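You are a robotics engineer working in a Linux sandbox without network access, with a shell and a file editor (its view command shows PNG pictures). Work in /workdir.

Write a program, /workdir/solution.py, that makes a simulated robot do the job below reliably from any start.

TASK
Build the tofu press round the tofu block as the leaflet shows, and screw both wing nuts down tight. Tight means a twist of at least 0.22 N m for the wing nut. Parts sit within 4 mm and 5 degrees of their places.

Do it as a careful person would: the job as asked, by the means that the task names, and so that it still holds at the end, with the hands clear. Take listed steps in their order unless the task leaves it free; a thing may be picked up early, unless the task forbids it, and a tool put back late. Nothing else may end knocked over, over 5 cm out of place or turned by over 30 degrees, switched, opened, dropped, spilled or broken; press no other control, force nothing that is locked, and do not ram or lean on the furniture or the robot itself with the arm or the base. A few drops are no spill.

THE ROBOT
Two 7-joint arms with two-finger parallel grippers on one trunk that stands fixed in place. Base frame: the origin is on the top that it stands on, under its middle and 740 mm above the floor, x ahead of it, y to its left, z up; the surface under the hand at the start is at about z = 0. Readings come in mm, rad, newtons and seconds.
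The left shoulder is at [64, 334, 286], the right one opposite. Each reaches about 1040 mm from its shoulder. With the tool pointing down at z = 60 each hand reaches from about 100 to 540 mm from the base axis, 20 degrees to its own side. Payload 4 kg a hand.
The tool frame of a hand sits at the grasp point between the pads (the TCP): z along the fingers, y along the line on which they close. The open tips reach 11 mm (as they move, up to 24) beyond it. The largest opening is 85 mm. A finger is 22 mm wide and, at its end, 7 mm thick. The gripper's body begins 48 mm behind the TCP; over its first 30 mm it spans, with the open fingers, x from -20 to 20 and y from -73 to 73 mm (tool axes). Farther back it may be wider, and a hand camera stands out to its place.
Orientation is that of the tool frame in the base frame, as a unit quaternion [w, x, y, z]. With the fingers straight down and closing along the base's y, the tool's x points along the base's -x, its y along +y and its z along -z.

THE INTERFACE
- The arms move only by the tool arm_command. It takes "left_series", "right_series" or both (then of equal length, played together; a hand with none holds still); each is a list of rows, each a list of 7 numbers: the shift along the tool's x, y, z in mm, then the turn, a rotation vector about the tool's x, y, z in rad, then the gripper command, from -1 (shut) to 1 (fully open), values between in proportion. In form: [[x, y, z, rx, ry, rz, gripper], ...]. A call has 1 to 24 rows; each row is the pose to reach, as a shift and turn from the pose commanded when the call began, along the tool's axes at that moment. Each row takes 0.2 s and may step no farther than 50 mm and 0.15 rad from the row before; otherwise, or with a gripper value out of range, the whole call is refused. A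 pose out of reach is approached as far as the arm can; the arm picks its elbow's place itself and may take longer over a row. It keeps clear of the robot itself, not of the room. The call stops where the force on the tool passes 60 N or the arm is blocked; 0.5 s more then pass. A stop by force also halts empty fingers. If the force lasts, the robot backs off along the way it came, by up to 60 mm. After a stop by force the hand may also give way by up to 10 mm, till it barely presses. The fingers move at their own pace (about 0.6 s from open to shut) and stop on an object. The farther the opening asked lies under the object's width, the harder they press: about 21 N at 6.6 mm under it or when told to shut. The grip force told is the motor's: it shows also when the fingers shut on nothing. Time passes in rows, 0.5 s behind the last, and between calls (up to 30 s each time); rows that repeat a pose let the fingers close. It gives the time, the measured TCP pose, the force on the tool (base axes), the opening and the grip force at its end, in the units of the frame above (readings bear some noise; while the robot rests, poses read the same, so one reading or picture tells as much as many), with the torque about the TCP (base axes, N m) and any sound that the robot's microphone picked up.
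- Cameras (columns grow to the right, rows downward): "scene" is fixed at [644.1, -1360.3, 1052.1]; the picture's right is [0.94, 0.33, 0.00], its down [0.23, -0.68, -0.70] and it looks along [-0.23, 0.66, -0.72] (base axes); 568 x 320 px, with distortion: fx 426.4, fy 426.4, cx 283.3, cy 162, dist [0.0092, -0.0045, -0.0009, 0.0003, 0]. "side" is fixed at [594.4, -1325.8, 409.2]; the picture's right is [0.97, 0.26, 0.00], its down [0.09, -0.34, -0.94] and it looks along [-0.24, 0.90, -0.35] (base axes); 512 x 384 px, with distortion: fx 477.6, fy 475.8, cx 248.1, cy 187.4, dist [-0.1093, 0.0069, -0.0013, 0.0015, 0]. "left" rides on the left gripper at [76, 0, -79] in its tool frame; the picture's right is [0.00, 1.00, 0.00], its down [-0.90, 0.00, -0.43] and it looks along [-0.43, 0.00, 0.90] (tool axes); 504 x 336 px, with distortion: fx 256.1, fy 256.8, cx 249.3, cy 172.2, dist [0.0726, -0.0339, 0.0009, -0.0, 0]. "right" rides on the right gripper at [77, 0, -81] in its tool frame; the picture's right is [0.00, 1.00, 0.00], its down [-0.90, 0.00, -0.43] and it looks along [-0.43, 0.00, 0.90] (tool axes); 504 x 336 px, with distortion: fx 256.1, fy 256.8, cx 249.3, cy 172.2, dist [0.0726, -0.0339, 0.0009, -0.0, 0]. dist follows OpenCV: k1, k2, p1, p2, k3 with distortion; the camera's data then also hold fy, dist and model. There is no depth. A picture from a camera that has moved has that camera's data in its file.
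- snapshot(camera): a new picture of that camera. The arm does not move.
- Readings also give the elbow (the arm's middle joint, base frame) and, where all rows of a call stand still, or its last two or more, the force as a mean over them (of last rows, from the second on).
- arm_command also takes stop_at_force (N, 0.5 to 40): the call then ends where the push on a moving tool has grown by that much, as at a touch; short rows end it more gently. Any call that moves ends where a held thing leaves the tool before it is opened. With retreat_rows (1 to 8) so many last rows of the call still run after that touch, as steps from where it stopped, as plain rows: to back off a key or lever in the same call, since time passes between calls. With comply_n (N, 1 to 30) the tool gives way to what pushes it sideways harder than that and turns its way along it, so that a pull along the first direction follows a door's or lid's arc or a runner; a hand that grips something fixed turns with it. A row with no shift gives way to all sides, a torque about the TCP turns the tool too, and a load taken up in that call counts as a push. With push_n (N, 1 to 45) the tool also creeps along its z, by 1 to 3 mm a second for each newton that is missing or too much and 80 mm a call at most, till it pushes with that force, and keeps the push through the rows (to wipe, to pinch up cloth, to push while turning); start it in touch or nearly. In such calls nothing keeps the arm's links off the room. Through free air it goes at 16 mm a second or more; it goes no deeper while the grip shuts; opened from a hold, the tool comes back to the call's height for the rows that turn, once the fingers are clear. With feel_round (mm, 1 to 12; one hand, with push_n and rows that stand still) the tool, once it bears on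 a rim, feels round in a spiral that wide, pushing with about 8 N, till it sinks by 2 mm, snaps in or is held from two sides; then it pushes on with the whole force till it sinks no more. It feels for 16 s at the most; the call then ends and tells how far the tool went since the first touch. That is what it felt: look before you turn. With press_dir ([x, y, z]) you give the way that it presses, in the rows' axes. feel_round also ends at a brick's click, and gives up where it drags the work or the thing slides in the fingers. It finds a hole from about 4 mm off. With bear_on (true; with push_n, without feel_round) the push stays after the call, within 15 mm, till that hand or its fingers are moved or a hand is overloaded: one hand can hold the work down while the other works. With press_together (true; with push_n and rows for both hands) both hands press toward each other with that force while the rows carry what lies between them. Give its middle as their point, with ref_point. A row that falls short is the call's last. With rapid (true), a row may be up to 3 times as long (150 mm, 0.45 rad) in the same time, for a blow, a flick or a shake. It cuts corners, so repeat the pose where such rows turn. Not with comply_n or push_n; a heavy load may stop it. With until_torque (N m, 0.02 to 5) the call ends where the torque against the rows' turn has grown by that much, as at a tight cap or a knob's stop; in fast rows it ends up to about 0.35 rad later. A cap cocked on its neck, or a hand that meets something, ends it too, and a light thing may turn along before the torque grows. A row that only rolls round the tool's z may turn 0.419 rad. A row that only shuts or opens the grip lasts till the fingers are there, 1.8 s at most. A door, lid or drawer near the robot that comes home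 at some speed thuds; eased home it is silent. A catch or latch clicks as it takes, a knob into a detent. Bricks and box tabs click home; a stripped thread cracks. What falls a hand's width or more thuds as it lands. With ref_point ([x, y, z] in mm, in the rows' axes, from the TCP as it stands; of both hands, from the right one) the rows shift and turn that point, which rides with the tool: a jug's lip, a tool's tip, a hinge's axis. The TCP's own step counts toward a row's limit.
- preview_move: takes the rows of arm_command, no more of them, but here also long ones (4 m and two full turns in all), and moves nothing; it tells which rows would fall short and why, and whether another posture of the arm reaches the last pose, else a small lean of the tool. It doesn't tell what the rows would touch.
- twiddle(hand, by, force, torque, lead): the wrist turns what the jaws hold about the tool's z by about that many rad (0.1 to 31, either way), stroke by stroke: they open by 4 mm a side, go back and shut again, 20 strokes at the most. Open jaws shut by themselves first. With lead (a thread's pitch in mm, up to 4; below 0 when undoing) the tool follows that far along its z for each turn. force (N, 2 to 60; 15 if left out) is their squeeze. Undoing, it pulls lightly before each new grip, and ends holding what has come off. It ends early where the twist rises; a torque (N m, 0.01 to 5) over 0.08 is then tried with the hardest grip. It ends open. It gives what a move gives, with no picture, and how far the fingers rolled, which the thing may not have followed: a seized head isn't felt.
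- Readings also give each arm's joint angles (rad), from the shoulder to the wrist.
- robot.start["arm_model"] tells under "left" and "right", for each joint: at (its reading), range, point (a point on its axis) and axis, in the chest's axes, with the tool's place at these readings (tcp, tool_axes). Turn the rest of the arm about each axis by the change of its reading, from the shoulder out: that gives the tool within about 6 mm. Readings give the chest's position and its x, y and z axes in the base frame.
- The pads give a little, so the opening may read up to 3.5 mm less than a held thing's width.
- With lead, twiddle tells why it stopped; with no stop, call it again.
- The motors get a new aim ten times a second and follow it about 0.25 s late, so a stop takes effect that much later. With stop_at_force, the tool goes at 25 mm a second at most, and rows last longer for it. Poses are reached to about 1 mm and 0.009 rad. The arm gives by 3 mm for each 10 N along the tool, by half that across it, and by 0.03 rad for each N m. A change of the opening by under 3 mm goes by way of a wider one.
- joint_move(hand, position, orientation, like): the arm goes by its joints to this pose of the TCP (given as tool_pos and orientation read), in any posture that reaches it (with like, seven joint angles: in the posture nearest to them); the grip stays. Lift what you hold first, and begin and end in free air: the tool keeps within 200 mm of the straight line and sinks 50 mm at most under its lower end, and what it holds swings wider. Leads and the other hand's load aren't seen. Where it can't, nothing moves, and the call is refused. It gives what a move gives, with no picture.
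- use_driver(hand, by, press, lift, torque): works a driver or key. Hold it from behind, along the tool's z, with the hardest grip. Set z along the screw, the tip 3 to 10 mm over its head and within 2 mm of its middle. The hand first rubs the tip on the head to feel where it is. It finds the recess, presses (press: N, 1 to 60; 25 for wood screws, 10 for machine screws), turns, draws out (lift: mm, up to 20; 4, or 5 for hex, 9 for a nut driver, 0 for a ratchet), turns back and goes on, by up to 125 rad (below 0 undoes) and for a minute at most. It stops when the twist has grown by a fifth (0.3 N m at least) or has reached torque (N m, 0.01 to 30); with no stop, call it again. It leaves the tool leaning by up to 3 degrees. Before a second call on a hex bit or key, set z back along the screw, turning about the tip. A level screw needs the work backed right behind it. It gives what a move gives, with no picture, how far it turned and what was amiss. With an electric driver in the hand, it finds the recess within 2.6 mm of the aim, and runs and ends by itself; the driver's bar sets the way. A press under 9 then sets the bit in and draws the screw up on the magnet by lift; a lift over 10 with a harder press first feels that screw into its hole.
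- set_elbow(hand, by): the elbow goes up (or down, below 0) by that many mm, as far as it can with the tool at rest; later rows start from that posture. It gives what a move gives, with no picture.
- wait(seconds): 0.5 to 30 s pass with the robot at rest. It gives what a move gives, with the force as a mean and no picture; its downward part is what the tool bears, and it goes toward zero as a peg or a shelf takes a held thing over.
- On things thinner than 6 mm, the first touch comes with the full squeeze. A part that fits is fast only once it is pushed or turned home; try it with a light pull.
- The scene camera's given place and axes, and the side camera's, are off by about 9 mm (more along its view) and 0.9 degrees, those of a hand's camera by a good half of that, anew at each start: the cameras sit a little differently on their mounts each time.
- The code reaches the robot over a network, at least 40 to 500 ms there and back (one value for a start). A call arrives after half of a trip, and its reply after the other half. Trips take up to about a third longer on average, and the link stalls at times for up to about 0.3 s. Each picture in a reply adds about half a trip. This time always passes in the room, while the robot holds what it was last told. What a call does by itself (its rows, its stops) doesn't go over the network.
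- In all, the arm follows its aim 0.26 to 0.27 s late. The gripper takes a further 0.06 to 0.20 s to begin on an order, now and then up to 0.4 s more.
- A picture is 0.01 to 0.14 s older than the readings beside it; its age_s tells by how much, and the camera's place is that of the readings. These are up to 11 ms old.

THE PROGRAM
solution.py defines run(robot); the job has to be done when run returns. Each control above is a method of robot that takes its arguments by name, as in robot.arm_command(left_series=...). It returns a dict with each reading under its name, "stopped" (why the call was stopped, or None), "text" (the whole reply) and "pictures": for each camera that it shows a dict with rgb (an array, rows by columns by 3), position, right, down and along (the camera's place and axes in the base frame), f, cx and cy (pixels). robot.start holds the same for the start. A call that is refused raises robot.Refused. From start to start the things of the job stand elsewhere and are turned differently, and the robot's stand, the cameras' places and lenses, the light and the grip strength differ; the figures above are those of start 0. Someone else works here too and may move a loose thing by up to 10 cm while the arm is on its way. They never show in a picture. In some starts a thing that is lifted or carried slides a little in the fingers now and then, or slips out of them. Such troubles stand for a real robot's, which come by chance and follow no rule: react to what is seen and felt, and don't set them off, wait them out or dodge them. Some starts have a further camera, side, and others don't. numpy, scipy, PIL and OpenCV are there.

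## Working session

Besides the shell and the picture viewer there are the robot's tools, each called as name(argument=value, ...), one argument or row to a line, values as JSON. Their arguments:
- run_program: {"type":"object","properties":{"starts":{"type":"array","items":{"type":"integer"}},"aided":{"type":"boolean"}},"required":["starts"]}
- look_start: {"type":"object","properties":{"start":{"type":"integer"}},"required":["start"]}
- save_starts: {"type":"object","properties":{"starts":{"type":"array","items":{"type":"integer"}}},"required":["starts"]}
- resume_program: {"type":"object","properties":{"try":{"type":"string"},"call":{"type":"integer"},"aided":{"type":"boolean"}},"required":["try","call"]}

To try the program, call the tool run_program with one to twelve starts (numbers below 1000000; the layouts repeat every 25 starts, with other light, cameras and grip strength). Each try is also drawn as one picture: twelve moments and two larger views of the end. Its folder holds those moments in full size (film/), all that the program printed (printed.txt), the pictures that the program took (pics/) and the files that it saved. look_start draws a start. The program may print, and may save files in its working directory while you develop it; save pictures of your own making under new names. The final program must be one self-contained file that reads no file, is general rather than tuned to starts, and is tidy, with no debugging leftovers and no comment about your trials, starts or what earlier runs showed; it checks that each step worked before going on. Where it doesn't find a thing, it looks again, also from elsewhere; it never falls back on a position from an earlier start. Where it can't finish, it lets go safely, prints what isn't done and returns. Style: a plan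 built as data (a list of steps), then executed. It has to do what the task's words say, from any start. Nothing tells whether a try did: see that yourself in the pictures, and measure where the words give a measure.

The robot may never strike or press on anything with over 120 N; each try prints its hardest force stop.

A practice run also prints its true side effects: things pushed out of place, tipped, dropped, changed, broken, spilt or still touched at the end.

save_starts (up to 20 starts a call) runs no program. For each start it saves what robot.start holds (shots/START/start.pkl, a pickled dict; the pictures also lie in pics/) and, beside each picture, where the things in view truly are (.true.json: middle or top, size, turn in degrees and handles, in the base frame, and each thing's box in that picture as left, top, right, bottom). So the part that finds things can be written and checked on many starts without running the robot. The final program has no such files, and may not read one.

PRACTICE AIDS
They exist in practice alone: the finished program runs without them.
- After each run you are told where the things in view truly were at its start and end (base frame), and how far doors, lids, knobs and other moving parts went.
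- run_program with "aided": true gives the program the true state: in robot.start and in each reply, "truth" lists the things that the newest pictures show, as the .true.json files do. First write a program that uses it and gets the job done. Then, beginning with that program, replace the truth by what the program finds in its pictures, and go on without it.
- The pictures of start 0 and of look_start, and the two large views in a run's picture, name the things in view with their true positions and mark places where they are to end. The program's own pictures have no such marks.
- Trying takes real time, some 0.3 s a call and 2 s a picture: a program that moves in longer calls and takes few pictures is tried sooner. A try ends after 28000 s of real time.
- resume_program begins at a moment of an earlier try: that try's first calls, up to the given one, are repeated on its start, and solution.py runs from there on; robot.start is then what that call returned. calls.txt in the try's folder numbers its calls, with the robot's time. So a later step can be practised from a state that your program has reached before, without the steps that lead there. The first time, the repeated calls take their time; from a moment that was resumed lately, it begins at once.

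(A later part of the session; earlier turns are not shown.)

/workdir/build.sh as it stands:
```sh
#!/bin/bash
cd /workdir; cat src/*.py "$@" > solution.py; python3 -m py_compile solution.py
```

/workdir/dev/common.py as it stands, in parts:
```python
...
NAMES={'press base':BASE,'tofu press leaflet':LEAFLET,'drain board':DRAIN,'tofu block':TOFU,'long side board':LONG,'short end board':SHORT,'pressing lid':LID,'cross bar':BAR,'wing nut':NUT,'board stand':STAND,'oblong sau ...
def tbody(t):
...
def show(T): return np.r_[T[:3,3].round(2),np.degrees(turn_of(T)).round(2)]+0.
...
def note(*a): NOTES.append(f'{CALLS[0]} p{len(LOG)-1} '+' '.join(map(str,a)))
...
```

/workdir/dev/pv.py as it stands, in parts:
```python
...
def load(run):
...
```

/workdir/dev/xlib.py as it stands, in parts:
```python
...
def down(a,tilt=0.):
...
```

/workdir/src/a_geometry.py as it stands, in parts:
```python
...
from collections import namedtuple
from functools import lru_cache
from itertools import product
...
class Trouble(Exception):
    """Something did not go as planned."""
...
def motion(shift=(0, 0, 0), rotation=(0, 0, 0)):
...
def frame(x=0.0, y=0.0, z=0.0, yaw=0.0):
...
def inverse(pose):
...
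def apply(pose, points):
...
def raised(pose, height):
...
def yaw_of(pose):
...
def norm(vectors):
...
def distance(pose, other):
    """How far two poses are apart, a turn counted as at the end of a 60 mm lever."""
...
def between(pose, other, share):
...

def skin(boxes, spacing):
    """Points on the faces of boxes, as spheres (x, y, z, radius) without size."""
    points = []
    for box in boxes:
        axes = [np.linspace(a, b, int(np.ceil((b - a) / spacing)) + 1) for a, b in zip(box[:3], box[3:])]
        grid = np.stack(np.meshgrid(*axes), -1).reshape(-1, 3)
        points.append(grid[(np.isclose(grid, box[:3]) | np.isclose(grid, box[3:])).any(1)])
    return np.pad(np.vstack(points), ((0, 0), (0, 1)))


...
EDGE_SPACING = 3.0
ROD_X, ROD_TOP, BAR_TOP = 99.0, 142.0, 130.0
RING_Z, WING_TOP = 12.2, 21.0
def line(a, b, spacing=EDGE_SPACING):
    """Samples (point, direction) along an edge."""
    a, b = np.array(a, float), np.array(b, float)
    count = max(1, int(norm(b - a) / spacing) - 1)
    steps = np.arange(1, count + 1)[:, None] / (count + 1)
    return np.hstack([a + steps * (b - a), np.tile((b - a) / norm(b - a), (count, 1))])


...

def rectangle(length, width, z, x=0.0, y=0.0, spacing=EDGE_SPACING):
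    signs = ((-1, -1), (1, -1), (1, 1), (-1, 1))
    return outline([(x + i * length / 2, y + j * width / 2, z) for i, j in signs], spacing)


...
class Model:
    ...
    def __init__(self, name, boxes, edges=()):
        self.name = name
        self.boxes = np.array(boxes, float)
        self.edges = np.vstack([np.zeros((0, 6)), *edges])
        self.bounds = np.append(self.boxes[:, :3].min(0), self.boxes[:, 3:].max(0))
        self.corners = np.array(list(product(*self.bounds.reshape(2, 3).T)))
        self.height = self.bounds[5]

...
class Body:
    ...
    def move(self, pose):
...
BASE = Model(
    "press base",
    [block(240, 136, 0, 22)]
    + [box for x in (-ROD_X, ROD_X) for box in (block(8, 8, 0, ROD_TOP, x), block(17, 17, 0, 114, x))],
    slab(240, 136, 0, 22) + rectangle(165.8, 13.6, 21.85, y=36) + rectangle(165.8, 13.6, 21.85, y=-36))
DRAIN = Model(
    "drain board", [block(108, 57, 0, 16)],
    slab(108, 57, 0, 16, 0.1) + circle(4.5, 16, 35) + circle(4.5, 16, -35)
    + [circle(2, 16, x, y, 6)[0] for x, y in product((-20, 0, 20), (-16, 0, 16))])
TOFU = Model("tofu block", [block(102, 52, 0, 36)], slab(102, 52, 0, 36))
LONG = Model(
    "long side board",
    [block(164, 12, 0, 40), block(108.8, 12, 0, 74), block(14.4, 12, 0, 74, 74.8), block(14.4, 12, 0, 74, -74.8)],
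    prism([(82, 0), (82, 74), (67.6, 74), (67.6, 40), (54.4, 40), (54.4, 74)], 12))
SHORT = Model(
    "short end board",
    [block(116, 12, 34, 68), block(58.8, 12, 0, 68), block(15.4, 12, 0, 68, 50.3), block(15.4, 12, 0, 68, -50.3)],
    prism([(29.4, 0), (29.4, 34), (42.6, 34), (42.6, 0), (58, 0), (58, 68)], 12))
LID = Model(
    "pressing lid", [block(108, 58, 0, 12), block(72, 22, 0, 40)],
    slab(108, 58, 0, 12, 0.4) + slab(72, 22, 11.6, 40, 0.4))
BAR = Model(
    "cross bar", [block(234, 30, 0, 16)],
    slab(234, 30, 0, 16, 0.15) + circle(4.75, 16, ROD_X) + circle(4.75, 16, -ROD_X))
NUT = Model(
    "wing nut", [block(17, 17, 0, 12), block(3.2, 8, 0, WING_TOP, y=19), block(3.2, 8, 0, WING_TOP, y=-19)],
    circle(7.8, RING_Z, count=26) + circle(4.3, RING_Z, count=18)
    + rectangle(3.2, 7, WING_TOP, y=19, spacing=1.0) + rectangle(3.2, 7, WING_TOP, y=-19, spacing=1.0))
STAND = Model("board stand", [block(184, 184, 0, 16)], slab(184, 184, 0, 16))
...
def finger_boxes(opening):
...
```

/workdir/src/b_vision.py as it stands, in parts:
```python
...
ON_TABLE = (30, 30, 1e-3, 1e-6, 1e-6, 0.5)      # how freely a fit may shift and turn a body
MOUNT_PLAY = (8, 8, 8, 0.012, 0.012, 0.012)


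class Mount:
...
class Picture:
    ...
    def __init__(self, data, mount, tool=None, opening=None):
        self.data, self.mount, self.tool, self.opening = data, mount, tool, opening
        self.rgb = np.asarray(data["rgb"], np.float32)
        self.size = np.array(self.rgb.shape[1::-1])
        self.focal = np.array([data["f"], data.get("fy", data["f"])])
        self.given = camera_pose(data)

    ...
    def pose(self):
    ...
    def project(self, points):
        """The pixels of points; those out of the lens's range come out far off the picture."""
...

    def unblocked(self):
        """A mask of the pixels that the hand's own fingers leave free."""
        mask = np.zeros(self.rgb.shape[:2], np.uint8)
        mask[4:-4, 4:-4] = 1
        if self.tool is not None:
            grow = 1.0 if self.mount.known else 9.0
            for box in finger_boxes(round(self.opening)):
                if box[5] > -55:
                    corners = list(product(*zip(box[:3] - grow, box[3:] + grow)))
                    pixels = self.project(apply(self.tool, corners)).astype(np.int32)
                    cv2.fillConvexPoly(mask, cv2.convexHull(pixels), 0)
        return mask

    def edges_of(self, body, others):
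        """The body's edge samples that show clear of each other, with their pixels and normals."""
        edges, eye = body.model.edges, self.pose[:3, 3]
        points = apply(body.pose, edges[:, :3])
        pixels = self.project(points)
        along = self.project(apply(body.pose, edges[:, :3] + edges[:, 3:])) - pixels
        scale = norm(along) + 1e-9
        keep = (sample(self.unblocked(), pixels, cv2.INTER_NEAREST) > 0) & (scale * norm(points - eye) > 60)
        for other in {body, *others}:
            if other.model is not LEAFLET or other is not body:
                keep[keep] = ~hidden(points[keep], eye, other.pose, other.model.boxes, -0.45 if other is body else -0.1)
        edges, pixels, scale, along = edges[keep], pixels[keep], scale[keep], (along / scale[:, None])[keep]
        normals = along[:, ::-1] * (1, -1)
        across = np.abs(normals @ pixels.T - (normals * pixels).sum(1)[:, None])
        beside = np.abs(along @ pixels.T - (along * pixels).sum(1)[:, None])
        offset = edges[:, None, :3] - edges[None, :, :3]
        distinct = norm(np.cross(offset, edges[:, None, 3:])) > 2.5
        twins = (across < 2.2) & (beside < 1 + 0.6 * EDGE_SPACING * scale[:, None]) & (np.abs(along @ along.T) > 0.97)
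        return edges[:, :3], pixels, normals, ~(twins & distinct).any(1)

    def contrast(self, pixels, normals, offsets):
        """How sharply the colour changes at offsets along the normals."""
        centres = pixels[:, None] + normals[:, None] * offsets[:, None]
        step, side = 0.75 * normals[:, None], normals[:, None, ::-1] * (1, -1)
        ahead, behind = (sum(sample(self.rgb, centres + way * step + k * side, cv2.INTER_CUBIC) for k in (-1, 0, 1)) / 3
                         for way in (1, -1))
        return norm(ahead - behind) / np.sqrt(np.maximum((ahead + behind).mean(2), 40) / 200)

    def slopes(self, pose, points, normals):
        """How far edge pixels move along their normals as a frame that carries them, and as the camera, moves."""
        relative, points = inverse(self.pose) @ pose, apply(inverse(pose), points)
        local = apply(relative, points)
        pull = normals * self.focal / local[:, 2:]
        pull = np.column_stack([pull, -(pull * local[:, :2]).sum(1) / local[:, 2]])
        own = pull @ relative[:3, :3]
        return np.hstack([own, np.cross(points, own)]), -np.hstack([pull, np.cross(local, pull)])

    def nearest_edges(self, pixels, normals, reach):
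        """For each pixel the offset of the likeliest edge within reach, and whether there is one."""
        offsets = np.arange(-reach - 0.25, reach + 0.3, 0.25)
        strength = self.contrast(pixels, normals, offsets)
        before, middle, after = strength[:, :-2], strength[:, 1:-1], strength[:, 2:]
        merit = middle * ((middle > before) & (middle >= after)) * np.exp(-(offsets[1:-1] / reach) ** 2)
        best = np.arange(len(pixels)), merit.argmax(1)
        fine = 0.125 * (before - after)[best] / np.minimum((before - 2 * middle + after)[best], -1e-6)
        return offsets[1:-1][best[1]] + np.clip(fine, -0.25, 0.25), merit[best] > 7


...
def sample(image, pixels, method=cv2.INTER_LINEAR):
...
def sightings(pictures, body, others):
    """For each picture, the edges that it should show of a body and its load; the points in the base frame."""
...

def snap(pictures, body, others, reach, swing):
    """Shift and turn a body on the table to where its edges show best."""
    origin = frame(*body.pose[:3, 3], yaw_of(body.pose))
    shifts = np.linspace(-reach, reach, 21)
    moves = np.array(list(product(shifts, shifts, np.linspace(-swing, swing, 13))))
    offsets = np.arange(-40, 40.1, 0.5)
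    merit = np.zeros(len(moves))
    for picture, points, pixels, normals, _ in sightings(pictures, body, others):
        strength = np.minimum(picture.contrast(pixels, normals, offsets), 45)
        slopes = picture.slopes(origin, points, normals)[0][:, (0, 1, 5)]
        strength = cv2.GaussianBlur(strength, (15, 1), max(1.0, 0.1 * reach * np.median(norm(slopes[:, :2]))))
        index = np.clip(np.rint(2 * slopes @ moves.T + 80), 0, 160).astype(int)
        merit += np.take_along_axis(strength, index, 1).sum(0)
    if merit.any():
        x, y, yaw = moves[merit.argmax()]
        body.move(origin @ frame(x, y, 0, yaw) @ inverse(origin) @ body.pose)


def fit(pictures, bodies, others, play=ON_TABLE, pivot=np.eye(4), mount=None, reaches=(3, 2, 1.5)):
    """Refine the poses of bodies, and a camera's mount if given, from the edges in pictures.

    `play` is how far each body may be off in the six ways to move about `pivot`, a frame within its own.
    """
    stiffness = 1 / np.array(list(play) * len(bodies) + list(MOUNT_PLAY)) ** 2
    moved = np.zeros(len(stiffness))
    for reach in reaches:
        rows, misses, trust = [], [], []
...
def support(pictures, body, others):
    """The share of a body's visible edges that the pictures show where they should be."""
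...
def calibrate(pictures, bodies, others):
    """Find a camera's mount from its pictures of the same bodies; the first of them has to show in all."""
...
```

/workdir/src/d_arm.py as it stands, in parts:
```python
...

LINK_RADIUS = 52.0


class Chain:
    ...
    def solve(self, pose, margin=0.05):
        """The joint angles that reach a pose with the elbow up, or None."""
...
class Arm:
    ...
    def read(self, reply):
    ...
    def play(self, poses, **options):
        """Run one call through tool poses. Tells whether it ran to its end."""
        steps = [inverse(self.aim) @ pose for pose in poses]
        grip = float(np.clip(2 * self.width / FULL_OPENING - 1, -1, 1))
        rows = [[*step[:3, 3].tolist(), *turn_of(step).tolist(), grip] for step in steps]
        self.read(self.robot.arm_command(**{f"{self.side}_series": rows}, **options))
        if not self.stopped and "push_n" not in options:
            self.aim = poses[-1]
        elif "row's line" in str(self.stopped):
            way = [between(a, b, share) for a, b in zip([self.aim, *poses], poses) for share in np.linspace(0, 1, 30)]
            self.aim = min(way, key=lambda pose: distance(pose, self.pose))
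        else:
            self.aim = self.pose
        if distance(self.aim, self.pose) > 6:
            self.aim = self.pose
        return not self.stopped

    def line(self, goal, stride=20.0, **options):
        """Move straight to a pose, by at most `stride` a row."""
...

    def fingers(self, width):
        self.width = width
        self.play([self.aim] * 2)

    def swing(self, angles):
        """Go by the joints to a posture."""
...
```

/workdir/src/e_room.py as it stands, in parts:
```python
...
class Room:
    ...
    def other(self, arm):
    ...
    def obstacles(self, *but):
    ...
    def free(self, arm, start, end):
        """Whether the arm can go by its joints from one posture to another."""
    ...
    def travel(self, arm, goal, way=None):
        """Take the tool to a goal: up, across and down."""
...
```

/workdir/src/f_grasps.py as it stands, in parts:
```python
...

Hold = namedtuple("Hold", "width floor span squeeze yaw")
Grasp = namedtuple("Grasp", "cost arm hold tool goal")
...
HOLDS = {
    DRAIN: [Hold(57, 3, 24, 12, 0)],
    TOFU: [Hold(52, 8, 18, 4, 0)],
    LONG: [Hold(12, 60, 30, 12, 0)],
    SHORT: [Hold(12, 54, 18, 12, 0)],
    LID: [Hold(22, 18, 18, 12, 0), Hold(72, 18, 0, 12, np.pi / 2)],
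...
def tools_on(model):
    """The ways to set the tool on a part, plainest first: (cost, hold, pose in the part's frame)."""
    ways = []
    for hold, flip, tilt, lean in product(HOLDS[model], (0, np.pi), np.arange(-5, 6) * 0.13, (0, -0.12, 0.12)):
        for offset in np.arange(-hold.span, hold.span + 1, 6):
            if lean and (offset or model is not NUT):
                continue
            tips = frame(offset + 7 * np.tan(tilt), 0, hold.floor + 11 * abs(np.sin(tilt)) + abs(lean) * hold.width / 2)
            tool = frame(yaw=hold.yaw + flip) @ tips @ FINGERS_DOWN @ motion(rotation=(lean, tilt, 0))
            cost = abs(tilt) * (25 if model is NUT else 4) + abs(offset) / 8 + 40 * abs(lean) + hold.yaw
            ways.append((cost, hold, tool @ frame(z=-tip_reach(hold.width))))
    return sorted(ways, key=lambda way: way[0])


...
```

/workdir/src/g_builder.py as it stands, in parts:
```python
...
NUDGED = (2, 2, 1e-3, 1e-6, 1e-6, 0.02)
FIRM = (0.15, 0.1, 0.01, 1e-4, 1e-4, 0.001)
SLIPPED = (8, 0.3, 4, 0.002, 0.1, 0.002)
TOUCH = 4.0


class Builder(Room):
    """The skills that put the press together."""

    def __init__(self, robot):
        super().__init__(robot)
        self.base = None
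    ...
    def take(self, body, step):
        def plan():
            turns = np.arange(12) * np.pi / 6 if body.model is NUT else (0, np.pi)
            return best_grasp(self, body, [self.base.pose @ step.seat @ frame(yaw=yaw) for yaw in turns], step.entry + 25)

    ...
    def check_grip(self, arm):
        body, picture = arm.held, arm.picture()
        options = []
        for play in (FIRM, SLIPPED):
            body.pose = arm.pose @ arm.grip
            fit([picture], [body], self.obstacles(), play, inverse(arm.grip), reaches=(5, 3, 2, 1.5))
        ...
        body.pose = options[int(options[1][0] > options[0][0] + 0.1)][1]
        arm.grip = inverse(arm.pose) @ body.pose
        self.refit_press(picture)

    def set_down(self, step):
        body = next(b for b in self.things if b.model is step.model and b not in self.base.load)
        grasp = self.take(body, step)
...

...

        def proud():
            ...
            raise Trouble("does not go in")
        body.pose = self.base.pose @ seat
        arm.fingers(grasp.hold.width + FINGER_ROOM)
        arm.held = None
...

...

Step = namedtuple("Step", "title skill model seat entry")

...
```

```bash
cd /workdir; python3 - <<'EOF'
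p='src/a_geometry.py';s=open(p).read()
s=s.replace("from functools import lru_cache","from functools import cached_property, lru_cache")
s=s.replace("    count = max(1, int(norm(b - a) / spacing) - 1)\n","    count = max(min(9, int(norm(b - a)) - 1), int(norm(b - a) / spacing) - 1)\n")
s=s.replace("""    + rectangle(3.2, 7, WING_TOP, y=19, spacing=1.0) + rectangle(3.2, 7, WING_TOP, y=-19, spacing=1.0))""","""    + rectangle(3.2, 7, WING_TOP, y=19) + rectangle(3.2, 7, WING_TOP, y=-19))""")
s=s.replace("def rectangle(length, width, z, x=0.0, y=0.0, spacing=EDGE_SPACING):","def rectangle(length, width, z, x=0.0, y=0.0):").replace("for i, j in signs], spacing)","for i, j in signs])")
s=s.replace("        self.corners = np.array(list(product(*self.bounds.reshape(2, 3).T)))\n","        self.corners = corners_of(self.bounds)\n")
s=s.replace('''def skin(''','''def corners_of(box, grow=0.0):
    return np.array(list(product(*zip(box[:3] - grow, box[3:] + grow))))


def skin(''',1)
open(p,'w').write(s)
p='src/b_vision.py';s=open(p).read()
s=s.replace('''        self.size = np.array(self.rgb.shape[1::-1])
''','''        self.light = (self.rgb / 200) ** 2.2
''')
a=s.index("    def unblocked(");b=s.index("    def edges_of(")
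s=s[:a]+'''    @cached_property
    def tones(self):
        """Per pixel, against the table top: how much redder, how much yellower and how much brighter it is."""
        red, green, blue = np.log(cv2.GaussianBlur(self.rgb, (0, 0), 0.7) + 6).transpose(2, 0, 1)
        tones = np.dstack([red - green, green - blue, green])
        table = (tones[..., 0] < -0.16) & (green > 3.7)
        return tones - np.float32(np.median(tones[table], 0) if table.mean() > 0.01 else TABLE_TONES)

    @cached_property
    def tabletop(self):
        """Per pixel, from 0 to 1, how much it looks like the bare table."""
        return np.clip(1.5 - 5 * self.tones[..., 0], 0, 1)

    def covered(self, pose, boxes, grow=0.0):
        """A mask of the pixels that boxes cover."""
        mask = np.zeros(self.rgb.shape[:2], np.uint8)
        for pixels in self.project(apply(pose, [corners_of(box, grow) for box in boxes])):
            cv2.fillConvexPoly(mask, cv2.convexHull(np.rint(8 * pixels).astype(np.int32)), 1, shift=3)
        return mask

    @cached_property
    def unblocked(self):
        """A mask of the pixels that the hand's own fingers leave free."""
        mask = np.pad(np.ones(np.subtract(self.rgb.shape[:2], 8), np.uint8), 4)
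        if self.tool is not None:
            fingers = [box for box in finger_boxes(round(self.opening)) if box[5] > -55]
            mask &= 1 - self.covered(self.tool, fingers, 0.5 if self.mount.known else 9.0)
        return mask

'''+s[b:]
s=s.replace("self.unblocked()","self.unblocked")
s=s.replace("MOUNT_PLAY = (8, 8, 8, 0.012, 0.012, 0.012)\n","MOUNT_PLAY = (8, 8, 8, 0.012, 0.012, 0.012)\nTABLE_TONES = (-0.32, 0.02, 4.6)\n")
a=s.index("    def contrast(");b=s.index("    def slopes(")
s=s[:a]+'''    def contrast(self, pixels, normals, offsets):
        """How steeply the light changes at offsets along the normals, and how strong that looks there."""
        centres = pixels[:, None] + normals[:, None] * offsets[:, None]
        step, side = 0.75 * normals[:, None], normals[:, None, ::-1] * (1, -1)
        ahead, behind = (sum(sample(self.light, centres + way * step + k * side, cv2.INTER_CUBIC) for k in (-1, 0, 1)) / 3
                         for way in (1, -1))
        steepness = norm(ahead - behind)
        return steepness, 64 * steepness / np.maximum((ahead + behind).mean(2) / 2, 0.0063) ** 0.77

'''+s[b:]
s=s.replace('''        strength = self.contrast(pixels, normals, offsets)
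        before, middle, after = strength[:, :-2], strength[:, 1:-1], strength[:, 2:]
        merit = middle * (''','''        steepness, strength = self.contrast(pixels, normals, offsets)
        before, middle, after = steepness[:, :-2], steepness[:, 1:-1], steepness[:, 2:]
        merit = strength[:, 1:-1] * (''').replace("-1e-6)","-1e-9)")
a=s.index("def snap(");b=s.index("def fit(")
s=s[:a]+'''def snap(pictures, body, others, reach, swing, plane=None):
    """Shift and turn a body, on the table or in the x-y plane of a given frame, to where its edges show best."""
    origin = frame(*body.pose[:3, 3], yaw_of(body.pose)) if plane is None else plane
    shifts = np.linspace(-reach, reach, 21)
    moves = np.array(list(product(shifts, shifts, np.linspace(-swing, swing, 13))), np.float32)
    offsets = np.arange(-40, 40.1)
    merit = np.zeros(len(moves))
    for picture, points, pixels, normals, _ in sightings(pictures, body, others):
        slopes = picture.slopes(origin, points, normals)[0][:, (0, 1, 5)].astype(np.float32)
        spread = max(0.5, 0.05 * reach * np.median(norm(slopes[:, :2])))
        strength = cv2.GaussianBlur(np.minimum(picture.contrast(pixels, normals, offsets)[1], 45), (9, 1), spread)
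        filled = sum(picture.covered(other.pose, other.model.boxes) for other in {body, *body.load, *others})
        ahead, behind = (sample(filled, pixels + way * normals, cv2.INTER_NEAREST) > 0 for way in (3, -3))
        bare = sample(picture.tabletop - 0.5, pixels[:, None] + normals[:, None] * offsets[:, None])
        border = cv2.filter2D(bare, -1, np.sign(np.arange(-10, 11.0))[None])
        strength += 4 * border * (1.0 * behind - ahead)[:, None]
        strength = cv2.resize(strength, (243, len(points)), interpolation=cv2.INTER_CUBIC)
        index = np.clip(3 * slopes @ moves.T + 121.5, 0, 242).astype(np.intp)
        merit += np.take_along_axis(strength, index, 1).sum(0)
    if merit.any():
        x, y, yaw = moves[np.argmax(merit * (1 - 0.02 * norm(moves / (reach, reach, swing))))]
        body.move(origin @ frame(x, y, 0, yaw) @ inverse(origin) @ body.pose)


'''+s[b:]
open(p,'w').write(s)
EOF
cat > dev/t3.py <<'EOF'
exec(open('/workdir/dev/pv.py').read().split("if __name__")[0])
for run in ['011','012_start13','012_start114','012_start119','013']:
    L,P=load(run);m=P[2].mount
    if run!='013':
        m.correction=np.eye(4);m.known=False
        B=[tbody(t) for t in L['truth']];use=[b for b in B if b.model is BASE]+[b for b in B if b.model in (STAND,LONG,SHORT)]
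        use[0].pose=use[0].pose@frame(8,-8,0,.02);t0=time.time()
        calibrate(P[5:9],use,B);print(run,show(m.correction),time.time()-t0)
        fit(P[2:9],use,B,mount=m);print(run,show(m.correction))
        if '114' in run: keep=m.correction
    else: m.correction=keep
    for i,l in enumerate(L['log']):
        for t in l[4]:
            if t['name'] in NAMES and NAMES[t['name']] in HOLDS and norm(np.array(t['centre'])-l[2][:3,3])<60 and any(abs(h.width-l[3])<3 for h in HOLDS[NAMES[t['name']]]):
                b=tbody(t);H=b.model.height/2;b.pose[2,3]=t['centre'][2]-H
                tool=min((t for c,h,t in tools_on(b.model)),key=lambda t:distance(b.pose@t,l[2])+100*norm((b.pose@t)[:3,2]-l[2][:3,2]));nom=l[2]@inverse(tool);true=apply(inverse(nom),t['centre'])-(0,0,H)
                O=[tbody(u) for u in l[4] if u is not t and u['name'] in NAMES];out=[]
                for sn,play in((0,(8,.3,4,.002,.1,.002)),(1,(3,.3,3,.002,.02,.002))):
                    b.pose=nom
                    if sn: snap([P[i]],b,O,10,.12,l[2]@motion((0,0,15),(np.pi/2,0,0)))
                    fit([P[i]],[b],O,play,tool,reaches=(5,3,2,1.5));d=inverse(nom)@b.pose
                    out+=[np.r_[(apply(d,(0,0,H))-(0,0,H)).round(1),show(d)[4]],round(support([P[i]],b,O),2)]
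                print(i,t['name'][:5],true.round(1),t['tilt'],*out[2:])
EOF
python3 dev/t3.py
```

```text
011 [-0.49 -3.13  0.49  0.14 -0.25  0.18] 2.2355151176452637
011 [-0.39 -3.27  0.44  0.11 -0.26  0.2 ]
11 drain [ 0.2 -0.1 -0.3] 0 [-0.7  -0.3   0.1  -0.05] 0.95
12 drain [-0.7  0.  -0. ] 0 [-0.8  -0.2   0.6  -0.15] 0.99
16 tofu  [-0.  -0.5  0. ] 0 [-1.3  -0.2  -1.2  -1.15] 0.84
17 tofu  [ 0.6 -0.5  0.2] 0 [-0.8  -0.2  -1.2  -0.89] 0.76
21 long  [-0.7 -0.2 -0.4] 0 [-0.4   0.    0.2   0.35] 0.77
22 long  [-1.   0.1 -0.4] 0 [-0.3   0.5   0.2   0.22] 0.86
26 long  [-0.5  0.2  0.8] 0 [ 0.3  -0.2   1.3  -0.31] 0.83
27 long  [-0.2 -0.3  1. ] 0 [ 0.2 -0.4  1.2 -0.2] 0.94
31 short [-1.   0.3  0. ] 0 [ 0.7   0.   -0.1   0.17] 0.97
32 short [-1.1 -0.3 -0.4] 0 [16.3  0.4  1.  -5.4] 0.68
36 short [-0.3 -0.3 -0.1] 0 [ 0.2  -0.1  -0.1   0.13] 0.91
37 short [0.4 0.4 0.6] 0 [ 0.2  -0.    0.4  -0.37] 0.88
41 press [-0.8  0.1 -0.3] 0 [-0.3   0.1  -0.1   0.27] 0.93
42 press [-0.3 -0.2 -1. ] 0 [-0.3   0.5  -0.3   0.14] 0.95
46 cross [ 0.3  0.7 -0.2] 0 [ 3.    0.1   5.9  -0.08] 0.59
47 cross [ 0.6  0.1 -0.1] 0 [ 0.    0.    0.2  -0.34] 0.99
51 wing  [-0.  -0.1  0.6] 1 [-0.3  -0.2   0.2  -1.44] 0.94
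52 wing  [-0.5  0.2  0.7] 1 [-2.4 -0.1  3.3 -2.2] 0.9
012_start13 [-1.02 -3.57  0.22  0.07 -0.15  0.23] 2.3249802589416504
012_start13 [-0.47 -3.4   0.34  0.09 -0.25  0.22]
11 drain [-0.   0.1  0.1] 0 [-0.2  -0.2   1.1  -0.08] 0.99
15 tofu  [ 0.5 -0.5 -0.1] 0 [ 0.5  -0.3  -0.4   0.47] 0.81
19 long  [ 0.1 -0.   0.8] 1 [-0.4   0.5   1.6   0.51] 0.92
23 long  [-1.1 -0.4  0.4] 0 [ 0.   -0.3   0.8  -0.19] 0.94
27 short [-2.2  0.2  0.9] 0 [-0.8  -0.7   1.2   0.12] 1.0
28 short [-1.3  0.6  0.9] 1 [ 5.   -0.1   2.3  -0.97] 0.74
012_start114 [ 2.83  3.54 -7.69  0.24 -0.15  0.06] 2.209367275238037
012_start114 [ 2.55  3.98 -7.55  0.33 -0.09  0.02]
11 drain [0.8 0.1 1. ] 0 [ 0.5  0.2  1.6 -0.2] 1.0
15 tofu  [-1.4 -0.2  0.3] 0 [-6.4   0.4   0.4  -1.68] 0.71
19 long  [-0.1 -0.  -5. ] 0 [ 0.3  -0.   -4.2   0.24] 0.96
20 long  [ 0.7 -0.1 -4. ] 0 [ 0.7  -0.2  -3.1  -0.03] 0.9
21 long  [ 0.7 -0.3 -3.6] 0 [ 0.8   0.1  -3.3   0.01] 0.9
25 long  [ 0.4 -0.1 -3.3] 0 [ 0.8   0.2  -2.9  -0.23] 0.93
26 long  [ 0.3  0.1 -2.4] 0 [ 0.6   0.2  -2.3  -0.02] 0.92
27 long  [ 1.4 -0.  -1.7] 2 [ 1.3   0.3  -1.4  -0.62] 0.86
28 long  [ 1.4  0.1 -2.3] 0 [ 1.4   0.1  -1.6  -1.06] 0.88
32 short [ 0.9 -0.4  0.2] 1 [0.7  0.3  0.9  0.42] 0.85
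33 short [ 5.6 -0.1  0.4] 6 [3.   0.3  2.3  3.53] 0.88
37 short [-1.   0.  -6.8] 2 [-1.8  0.3 -5.8  2.8] 0.95
38 short [ 4.4  0.3 -6.1] 5 [ 3.7   0.4  -5.7   3.59] 0.85
39 short [ 1.2  0.6 -4.5] 1 [ 1.1  0.4 -4.5 -2.1] 0.91
40 short [ 0.3  0.7 -4.2] 0 [-0.9   0.3  -2.   -1.51] 0.83
012_start119 [-3.8  -2.5  -0.21 -0.26  0.25 -0.38] 2.2929723262786865
012_start119 [-3.81 -2.55 -0.53 -0.28  0.24 -0.35]
0 long  [ 0.2  0.1 -5.5] 0 [ 0.4  -0.   -4.7   0.27] 0.95
1 long  [ 1.2  0.  -5.3] 1 [ 0.9   0.3  -4.4  -0.58] 0.92
2 long  [ 0.4  0.2 -4.5] 1 [ 1.    0.2  -4.2  -0.45] 0.91
3 long  [ 1.3 -0.  -4.8] 1 [ 0.7  -0.1  -3.9  -0.64] 0.94
4 long  [ 1.   1.3 -7.2] 1 [ 1.1   0.1  -6.9  -0.39] 0.94
5 long  [ 0.9  0.  -7.1] 1 [ 1.1  -0.1  -6.2  -0.53] 0.93
6 long  [ 1.3  0.5 -6.2] 1 [ 1.1   0.   -5.9  -0.79] 0.99
7 long  [ 0.8  0.8 -6.8] 1 [ 0.7   0.1  -5.8  -0.47] 0.97
8 long  [ 0.8  0.5 -6.3] 0 [ 0.7   0.2  -5.2  -0.49] 0.93
9 long  [ 0.7  0.3 -5.7] 1 [ 0.9  -0.   -5.   -0.21] 0.92
10 long  [ 1.   0.  -6.2] 1 [ 1.2   0.1  -5.6  -0.89] 0.94
11 long  [ 1.5  0.2 -9.2] 0 [ 0.7   0.2  -8.5  -0.08] 0.94
```

```bash
cd /workdir; python3 - <<'EOF'
p='src/d_arm.py';s=open(p).read()
s=s.replace('''        if not self.stopped and "push_n" not in options:
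            self.aim = poses[-1]
''','''        if not self.stopped:
            crept = self.pose[2, 3] - GIVE * self.force[2] - poses[-1][2, 3]
            self.aim = raised(poses[-1], crept if "push_n" in options else 0)
''')
s=s.replace("LINK_RADIUS = 52.0\n","LINK_RADIUS = 52.0\nGIVE = 0.3              # mm that the arm yields for each newton\n")
s=s.replace('''    def fingers(''','''    def press(self, poses, force, **options):
        """Go through poses while pushing straight down."""
        return self.play(poses, push_n=force, press_dir=(-self.aim[2, :3]).tolist(), **options)

    def fingers(''')
open(p,'w').write(s)
p='src/g_builder.py';s=open(p).read()
a=s.index("        options = []");b=s.index("        arm.grip = inverse(arm.pose) @ body.pose\n        self.refit")
s=s[:a]+'''        guesses = []
        for slide in (0, 4, 8, 12, None):
            body.pose = raised(arm.pose @ arm.grip, -(slide or 0))
            if slide is None:
                snap([picture], body, self.obstacles(), 10, 0.15, arm.pose @ PAD_PLANE)
            fit([picture], [body], self.obstacles(), IN_HAND, inverse(arm.grip), reaches=(5, 3, 2, 1.5))
            guesses.append((support([picture], body, self.obstacles()) + 0.04 * (slide == 0), body.pose))
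        seen, body.pose = max(guesses, key=lambda guess: guess[0])
        note(" slip", show(inverse(arm.pose @ arm.grip) @ body.pose), np.round([g[0] for g in guesses], 2), arm.opening)  #D
'''+s[b:]
s=s.replace("FIRM = (0.15, 0.1, 0.01, 1e-4, 1e-4, 0.001)\nSLIPPED = (8, 0.3, 4, 0.002, 0.1, 0.002)","IN_HAND = (3, 0.3, 3, 0.002, 0.03, 0.002)\nPAD_PLANE = motion((0, 0, 15), (np.pi / 2, 0, 0))")
open(p,'w').write(s)
EOF
cat > dev/x2.py <<'EOF'
WHERE=('012_start114',32,SHORT)
def trial(room,arm):
    rng=np.random.default_rng(1);now=inverse(room.base.pose)@arm.pose@arm.grip
    seat=min((frame(61,0,22,y) for y in(-np.pi/2,np.pi/2)),key=lambda s:distance(s,now))
    def state(w): note(w,show(inverse(room.base.pose@seat)@arm.pose@arm.grip),arm.force,(room.base.pose@seat)[:3,:3].T.dot(arm.moment).round(2),str(arm.stopped)[30:40])
    def proud(): return (arm.pose @ arm.grip)[2, 3] - seat[2, 3]
    for i in range(9):
        room.check_grip(arm)
        e=rng.normal(0,[.3,.3,.002]);note('err',e.round(3))
        def W(dx,dy,z): return room.base.pose@seat@frame(e[0]+dx,e[1]+dy,z,e[2])@inverse(arm.grip)
        arm.swing(arm.chain.solve(W(0,0,74)))
        arm.line(W(0,0,37),4,stop_at_force=3)
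        for dx in (0,.7,-.7,1.4,-1.4,0):
            arm.line(W(dx,0,max(37,proud()+2)));arm.line(W(dx,0,28),1,stop_at_force=2);state(f'peck {dx}')
            if proud()<31: break
            z=(arm.aim@arm.grip)[2,3]-22
            arm.press([W(dx,y,z) for y in (0,0,.5,1,1.3,1,.5,0,-.5,-1,-1.3,-1,-.5,0,0)],3);state('  sweep')
            if proud()<31: break
            arm.line(raised(arm.aim,4))
        else: break
        arm.line(W(0,0,-1),3,stop_at_force=6);state('DOWN')
        arm.line(W(0,0,74),5)
EOF
./build.sh dev/common.py dev/resume.py dev/x2.py
```

```text
(no output)
```

resume_program(
  try="012_start114",
  call=169,
  aided=true,
)

```text
start 114: the program ran to its end; ended at 553 s after 64 calls; force stops 0; side effects: tp end0 is still touched; picture: runs/014_start114/film.png
truly, at the start (base frame, mm): drain board middle [188.0, -28.0, 8.0], turned -61.0 degrees; tofu block middle [365.0, -532.0, 18.0], turned -58.0 degrees; long side board middle [589.0, -396.0, 43.0], turned 42.0 degrees; long side board middle [625.0, -364.0, 43.0], turned 42.0 degrees; short end board middle [517.0, -459.0, 40.0], turned 42.0 degrees; short end board middle [553.0, -428.0, 40.0], turned 42.0 degrees; pressing lid middle [391.0, -316.0, 20.0], turned -47.0 degrees; cross bar middle [151.0, -142.0, 8.0], turned -28.0 degrees; wing nut middle [285.0, -409.0, 11.0], turned 103.0 degrees; wing nut middle [328.0, -33.0, 11.0], turned -37.0 degrees; tofu press leaflet middle [547.0, 54.0, 133.0], turned -34.0 degrees; press base middle [438.0, -198.0, 71.0], turned -45.0 degrees; board stand middle [571.0, -412.0, 8.0], turned -48.0 degrees; oblong saucer middle [690.0, -534.0, 5.0], turned 45.0 degrees
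truly, at the end (base frame, mm): drain board middle [438.0, -198.0, 30.0], turned -45.0 degrees; tofu block middle [439.0, -197.0, 56.0], turned -44.0 degrees; long side board middle [463.0, -172.0, 53.0], turned 45.0 degrees; long side board middle [412.0, -223.0, 53.0], turned 45.0 degrees; short end board middle [480.0, -240.0, 131.0], turned 135.0 degrees; short end board middle [553.0, -428.0, 40.0], turned 42.0 degrees; pressing lid middle [391.0, -316.0, 20.0], turned -47.0 degrees; cross bar middle [151.0, -142.0, 8.0], turned -28.0 degrees; wing nut middle [285.0, -409.0, 11.0], turned 103.0 degrees; wing nut middle [328.0, -33.0, 11.0], turned -37.0 degrees; press base middle [438.0, -198.0, 71.0], turned -45.0 degrees; board stand middle [571.0, -412.0, 8.0], turned -48.0 degrees; tofu press leaflet middle [547.0, 54.0, 133.0], turned -34.0 degrees; oblong saucer middle [690.0, -534.0, 5.0], turned 45.0 degrees
```

```bash
cd /workdir; d=$(ls -d runs/* | tail -1); echo $d; cat $d/notes.txt | tr -s ' '
```

```text
runs/014_start114
2 p0 slip [ 0.6 0.61 -0.64 0.04 0.5 -0.08] [0.91 0.71 0.55 0.5 0.85] 12.0
2 p0 base lost 0.7596491228070176
2 p0 base [0.8 0.68 0.27] 0.76
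2 p0 err [0.104 0.246 0.001]
6 p0 peck 0 [ 0.17 0.27 28.14 -0.11 -0.08 -0.04] [-0.4 0.6 0.3] [-0.01 -0.04 -0.01] 
7 p0 DOWN [-0.2 -0.31 0.11 -0.09 0.03 0.07] [-0.4 0.2 0.9] [ 0.02 0.02 -0.01] 
9 p1 slip [ 0.07 0.06 0.38 -0.02 0.06 -0.02] [0.91 0.71 0.71 0.61 0.88] 12.0
9 p1 base lost 0.7736757624398074
9 p1 base [-0.09 -0.11 0.05] 0.77
9 p1 err [-0.391 0.272 0.001]
13 p1 peck 0 [-0.6 0.14 28.25 -0.17 -0.12 -0.12] [-0.3 -0.5 -0.5] [-0.02 -0.04 -0.02] 
14 p1 DOWN [-0.47 0.13 0.3 -0.09 0.08 -0.1 ] [-1.2 -0.7 3.9] [-0.04 0.06 -0.03] 
16 p2 slip [-0.08 0.02 -0.77 -0.01 0.11 -0.02] [0.97 0.82 0.83 0.53 0.93] 12.0
16 p2 base lost 0.756578947368421
16 p2 base [-0.05 0.5 0.09] 0.76
16 p2 err [-0.161 0.174 0.001]
20 p2 peck 0 [-0.08 -0.07 27.08 -0.19 -0.01 -0.24] [-0.1 0.7 0.1] [ 0.02 -0.01 -0.01] 
21 p2 DOWN [-0.15 0.14 -0.22 -0.19 -0.01 -0.24] [-0.6 -0.6 1. ] [-0.04 -0.06 -0.02] 
23 p3 slip [-0.23 -0.27 0.24 -0.03 -0.02 -0.01] [0.97 0.83 0.81 0.47 0.93] 12.0
23 p3 base lost 0.7389162561576355
23 p3 base [-0.12 0.04 -0.01] 0.74
23 p3 err [0.088 0.009 0.001]
27 p3 peck 0 [-0.01 -0.01 27.8 -0.17 0.07 -0.23] [ 0.6 -0.1 -1.1] [ 0.01 -0.01 -0.01] 
28 p3 DOWN [-0.01 0.2 -0.33 -0.13 0.17 -0.22] [-0.3 -0.4 1.1] [0.03 0.07 0.01] 
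30 p4 slip [-0.59 0.03 0.65 0. 0.18 -0.03] [0.92 0.83 0.83 0.53 0.88] 12.0
30 p4 base lost 0.7996794871794872
30 p4 base [ 0.55 -0.2 -0.04] 0.8
30 p4 err [-0.221 -0.049 -0.001]
34 p4 peck 0 [-0.76 0.12 27.95 -0.17 0.25 -0.22] [ 0.2 0. -0.3] [0.02 0.01 0.01] 
35 p4 DOWN [-0.62 -0.17 0.45 -0.17 0.25 -0.22] [-0.7 0. 0.8] [0.01 0.08 0.02] : the forc
37 p5 slip [-1.93 0.11 -3.03 0. 1.27 -0.01] [0.89 0.92 0.81 0.81 0.92] 12.0
37 p5 base [-0.19 -0.09 0. ] 0.82
37 p5 err [ 0.18 0.012 -0.001]
41 p5 peck 0 [ 0.19 -0.67 27.91 -0.22 0.15 -0.26] [ 0.4 0. -0.1] [0. 0. 0.] 
42 p5 DOWN [-0.11 -0.32 0.89 -0.17 0.26 -0.25] [-0.7 -0.5 2. ] [-0.01 0.08 0.05] 
44 p6 slip [ 1.38 0.07 -0.65 -0.01 -0.32 0.01] [0.93 0.72 0.71 0.53 0.89] 12.0
44 p6 base lost 0.792063492063492
44 p6 base [-0.1 0.05 -0.13] 0.79
44 p6 err [-0.235 -0.077 0. ]
48 p6 peck 0 [ 0.22 -0.14 28.08 -0.13 -0.24 -0.05] [-0.8 0.1 -1. ] [ 0.01 -0.04 0.04] 
49 p6 DOWN [-0.32 0.1 0.02 -0.3 -0.02 -0.03] [-1.8 0.6 3.5] [-0.07 0.08 0.05] 
51 p7 slip [-0.46 0.12 0.43 0.01 0.12 -0.02] [0.96 0.75 0.71 0.7 0.92] 12.0
51 p7 base lost 0.7841845140032949
51 p7 base [-0.32 -0.14 0. ] 0.78
51 p7 err [-0.083 0.388 0.002]
55 p7 peck 0 [-0.09 0.65 27.5 -0.13 -0.09 -0.01] [ 0.3 -0.7 -0.8] [-0.01 0.05 -0.01] 
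56 p7 DOWN [ 0.2 0.21 0.56 -0.17 0.05 -0.12] [-0.4 -0.8 4.4] [-0.01 0.08 0. ] 
58 p8 slip [-0.12 0.03 -0.09 0. 0.06 -0.01] [0.97 0.71 0.73 0.73 0.93] 12.0
58 p8 base lost 0.795417348608838
58 p8 base [0. 0.18 0.01] 0.8
58 p8 err [-0.813 -0.567 -0. ]
62 p8 peck 0 [-0.68 -0.45 29.81 -0.11 -0.06 -0.08] [ 0.7 -0.4 -0.2] [ 0.1 -0.03 -0.03] : the forc
63 p8 DOWN [-0.65 -0.38 0.41 -0.12 -0.03 -0.02] [-0.4 -1.6 2.5] [0.04 0.02 0.01] 
```

```bash
cd /workdir; python3 - <<'EOF'
p='src/g_builder.py';s=open(p).read()
a=s.index("    def set_down");b=s.index("        body.pose = self.base.pose @ seat\n")
s=s[:a]+'''    def goal(self, arm, seat, x=0.0, y=0.0, z=0.0):
        """The tool's pose that puts the held part at an offset from its seat."""
        return self.base.pose @ seat @ frame(x, y, z) @ inverse(arm.grip)

    @staticmethod
    def proud(arm, seat):
        return (arm.pose @ arm.grip)[2, 3] - seat[2, 3]

    def state(self, word, arm, seat):  #D
        note(" " + word, show(inverse(self.base.pose @ seat) @ arm.pose @ arm.grip), arm.force, str(arm.stopped)[30:40])  #D

    def lower_in(self, arm, seat, entry):
        """Lower the held part; where it meets a rim, lift it and try a little to the side."""
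        if not arm.line(self.goal(arm, seat, z=entry + 4), 4, stop_at_force=3) and self.proud(arm, seat) > entry + 5:
            self.state("early", arm, seat)  #D
            return False
        for x, y in NUDGES:
            arm.line(self.goal(arm, seat, x, y, entry + 4), stop_at_force=TOUCH)
            arm.line(self.goal(arm, seat, x, y, max(entry - 6, -2)), 1, stop_at_force=2.5)
            if 1.5 < self.proud(arm, seat) < entry - 3:
                arm.line(self.goal(arm, seat, x / 2, y / 2, -3), 3, stop_at_force=6)
            self.state("peck", arm, seat)  #D
            if self.proud(arm, seat) < SEATED:
                return True
            arm.line(self.goal(arm, seat, x, y, entry + 4), 4)
        return False

    def slot_in(self, arm, seat, entry):
        """Set one corner of a long board into its groove, slide it to the walls and lower the rest."""
        ahead, outward = np.sign(seat[0, 0]), np.sign(seat[1, 1] * seat[1, 3])
        corner = motion((82 * ahead, 6 * outward, 0))
        poses = [arm.aim]
        for x, y, z, roll, pitch, rows in CORNER_FIRST:
            lean = motion((ahead * x, outward * y, z), (0, ahead * pitch, 0)) @ motion(rotation=(-outward * roll, 0, 0))
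            goal = self.goal(arm, seat @ corner @ lean @ inverse(corner))
            poses += [between(poses[-1], goal, (row + 1) / rows) for row in range(rows)]
        arm.play(poses[1:] + [self.goal(arm, frame(0.7, 0.7, 0.5) @ seat)], stop_at_force=10)
        self.state("in", arm, seat)  #D
        arm.press([arm.aim] * 6, 6)
        self.state("pushed", arm, seat)  #D
        return self.proud(arm, seat) < SEATED

    def set_down(self, step):
        body = next(b for b in self.things if b.model is step.model and b not in self.base.load)
        grasp = self.take(body, step)
        arm, seat = grasp.arm, inverse(self.base.pose) @ grasp.goal
        self.travel(arm, self.goal(arm, seat, z=step.hover))
        for _ in range(4):
            self.check_grip(arm)
            if step.model is NUT:  #D
                return  #D
            arm.swing(arm.chain.solve(self.goal(arm, seat, z=step.hover)))
            if step.insert(self, arm, seat, step.entry):
                break
            arm.line(raised(arm.aim, step.hover - self.proud(arm, seat)), 4)
        else:
            raise Trouble("does not go in")
'''+s[b:]
s=s.replace("step.entry + 25","step.hover")
a=s.index("Step = namedtuple")
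s=s[:a]+'''Step = namedtuple("Step", "title skill model seat entry hover insert")

PLAN = [
    Step("drain board onto the dowels", Builder.set_down, DRAIN, frame(z=22), 9, 30, Builder.lower_in),
    Step("tofu onto the drain board", Builder.set_down, TOFU, frame(z=38), 0, 25, Builder.lower_in),
    Step("far long board into its groove", Builder.set_down, LONG, frame(y=36, z=16), 6, 45, Builder.slot_in),
    Step("near long board into its groove", Builder.set_down, LONG, frame(y=-36, z=16), 6, 45, Builder.slot_in),
    Step("first short board over the long ones", Builder.set_down, SHORT, frame(61, 0, 22, np.pi / 2), 34, 84, Builder.lower_in),
    Step("second short board over the long ones", Builder.set_down, SHORT, frame(-61, 0, 22, np.pi / 2), 34, 84, Builder.lower_in),
    Step("lid onto the tofu", Builder.set_down, LID, frame(z=74), 16, 40, Builder.lower_in),
    Step("cross bar over the rods", Builder.set_down, BAR, frame(z=114), 28, 52, Builder.lower_in),
    Step("first wing nut onto its rod", Builder.set_down, NUT, frame(ROD_X, 0, ROD_TOP), 0, 25, Builder.lower_in),
]


'''
s=s.replace("TOUCH = 4.0\n","""TOUCH = 4.0
SEATED = 2.5
NUDGES = ((0, 0), (0.8, 0.4), (-0.8, -0.4), (0, 0.9), (0, -0.9), (-0.8, 0.4), (0.8, -0.4))
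# A long board's leading outer corner against its seat: ahead, outward, up, roll, pitch, and the rows to get there.
CORNER_FIRST = ((-4, 0.5, 26, 0.16, 0.06, 3), (-4, 0, 10, 0.16, 0.06, 2), (-4, -1.2, 8, 0.16, 0.06, 1),
                (-4, -1.2, 2.5, 0.16, 0.06, 3), (-4, 1.6, 2, 0.16, 0.06, 3), (-4, 1, 2, 0, 0.06, 3),
                (2.2, 0.3, 2, 0, 0.06, 3), (2.2, 0, 1.5, 0, 0, 4))
""")
open(p,'w').write(s)
p='src/f_grasps.py';s=open(p).read()
s=s.replace('"width floor span squeeze yaw"','"width floor offset span squeeze yaw"')
import re
s=re.sub(r"Hold\((\d+), ([\d.]+), ",r"Hold(\1, \2, 0, ",s)
s=s.replace("Hold(12, 60, 0, 30,","Hold(12, 59.5, -9, 18,").replace("frame(offset + 7","frame(hold.offset + offset + 7")
open(p,'w').write(s)
EOF
./build.sh dev/common.py dev/aided.py
```

```text
(no output)
```

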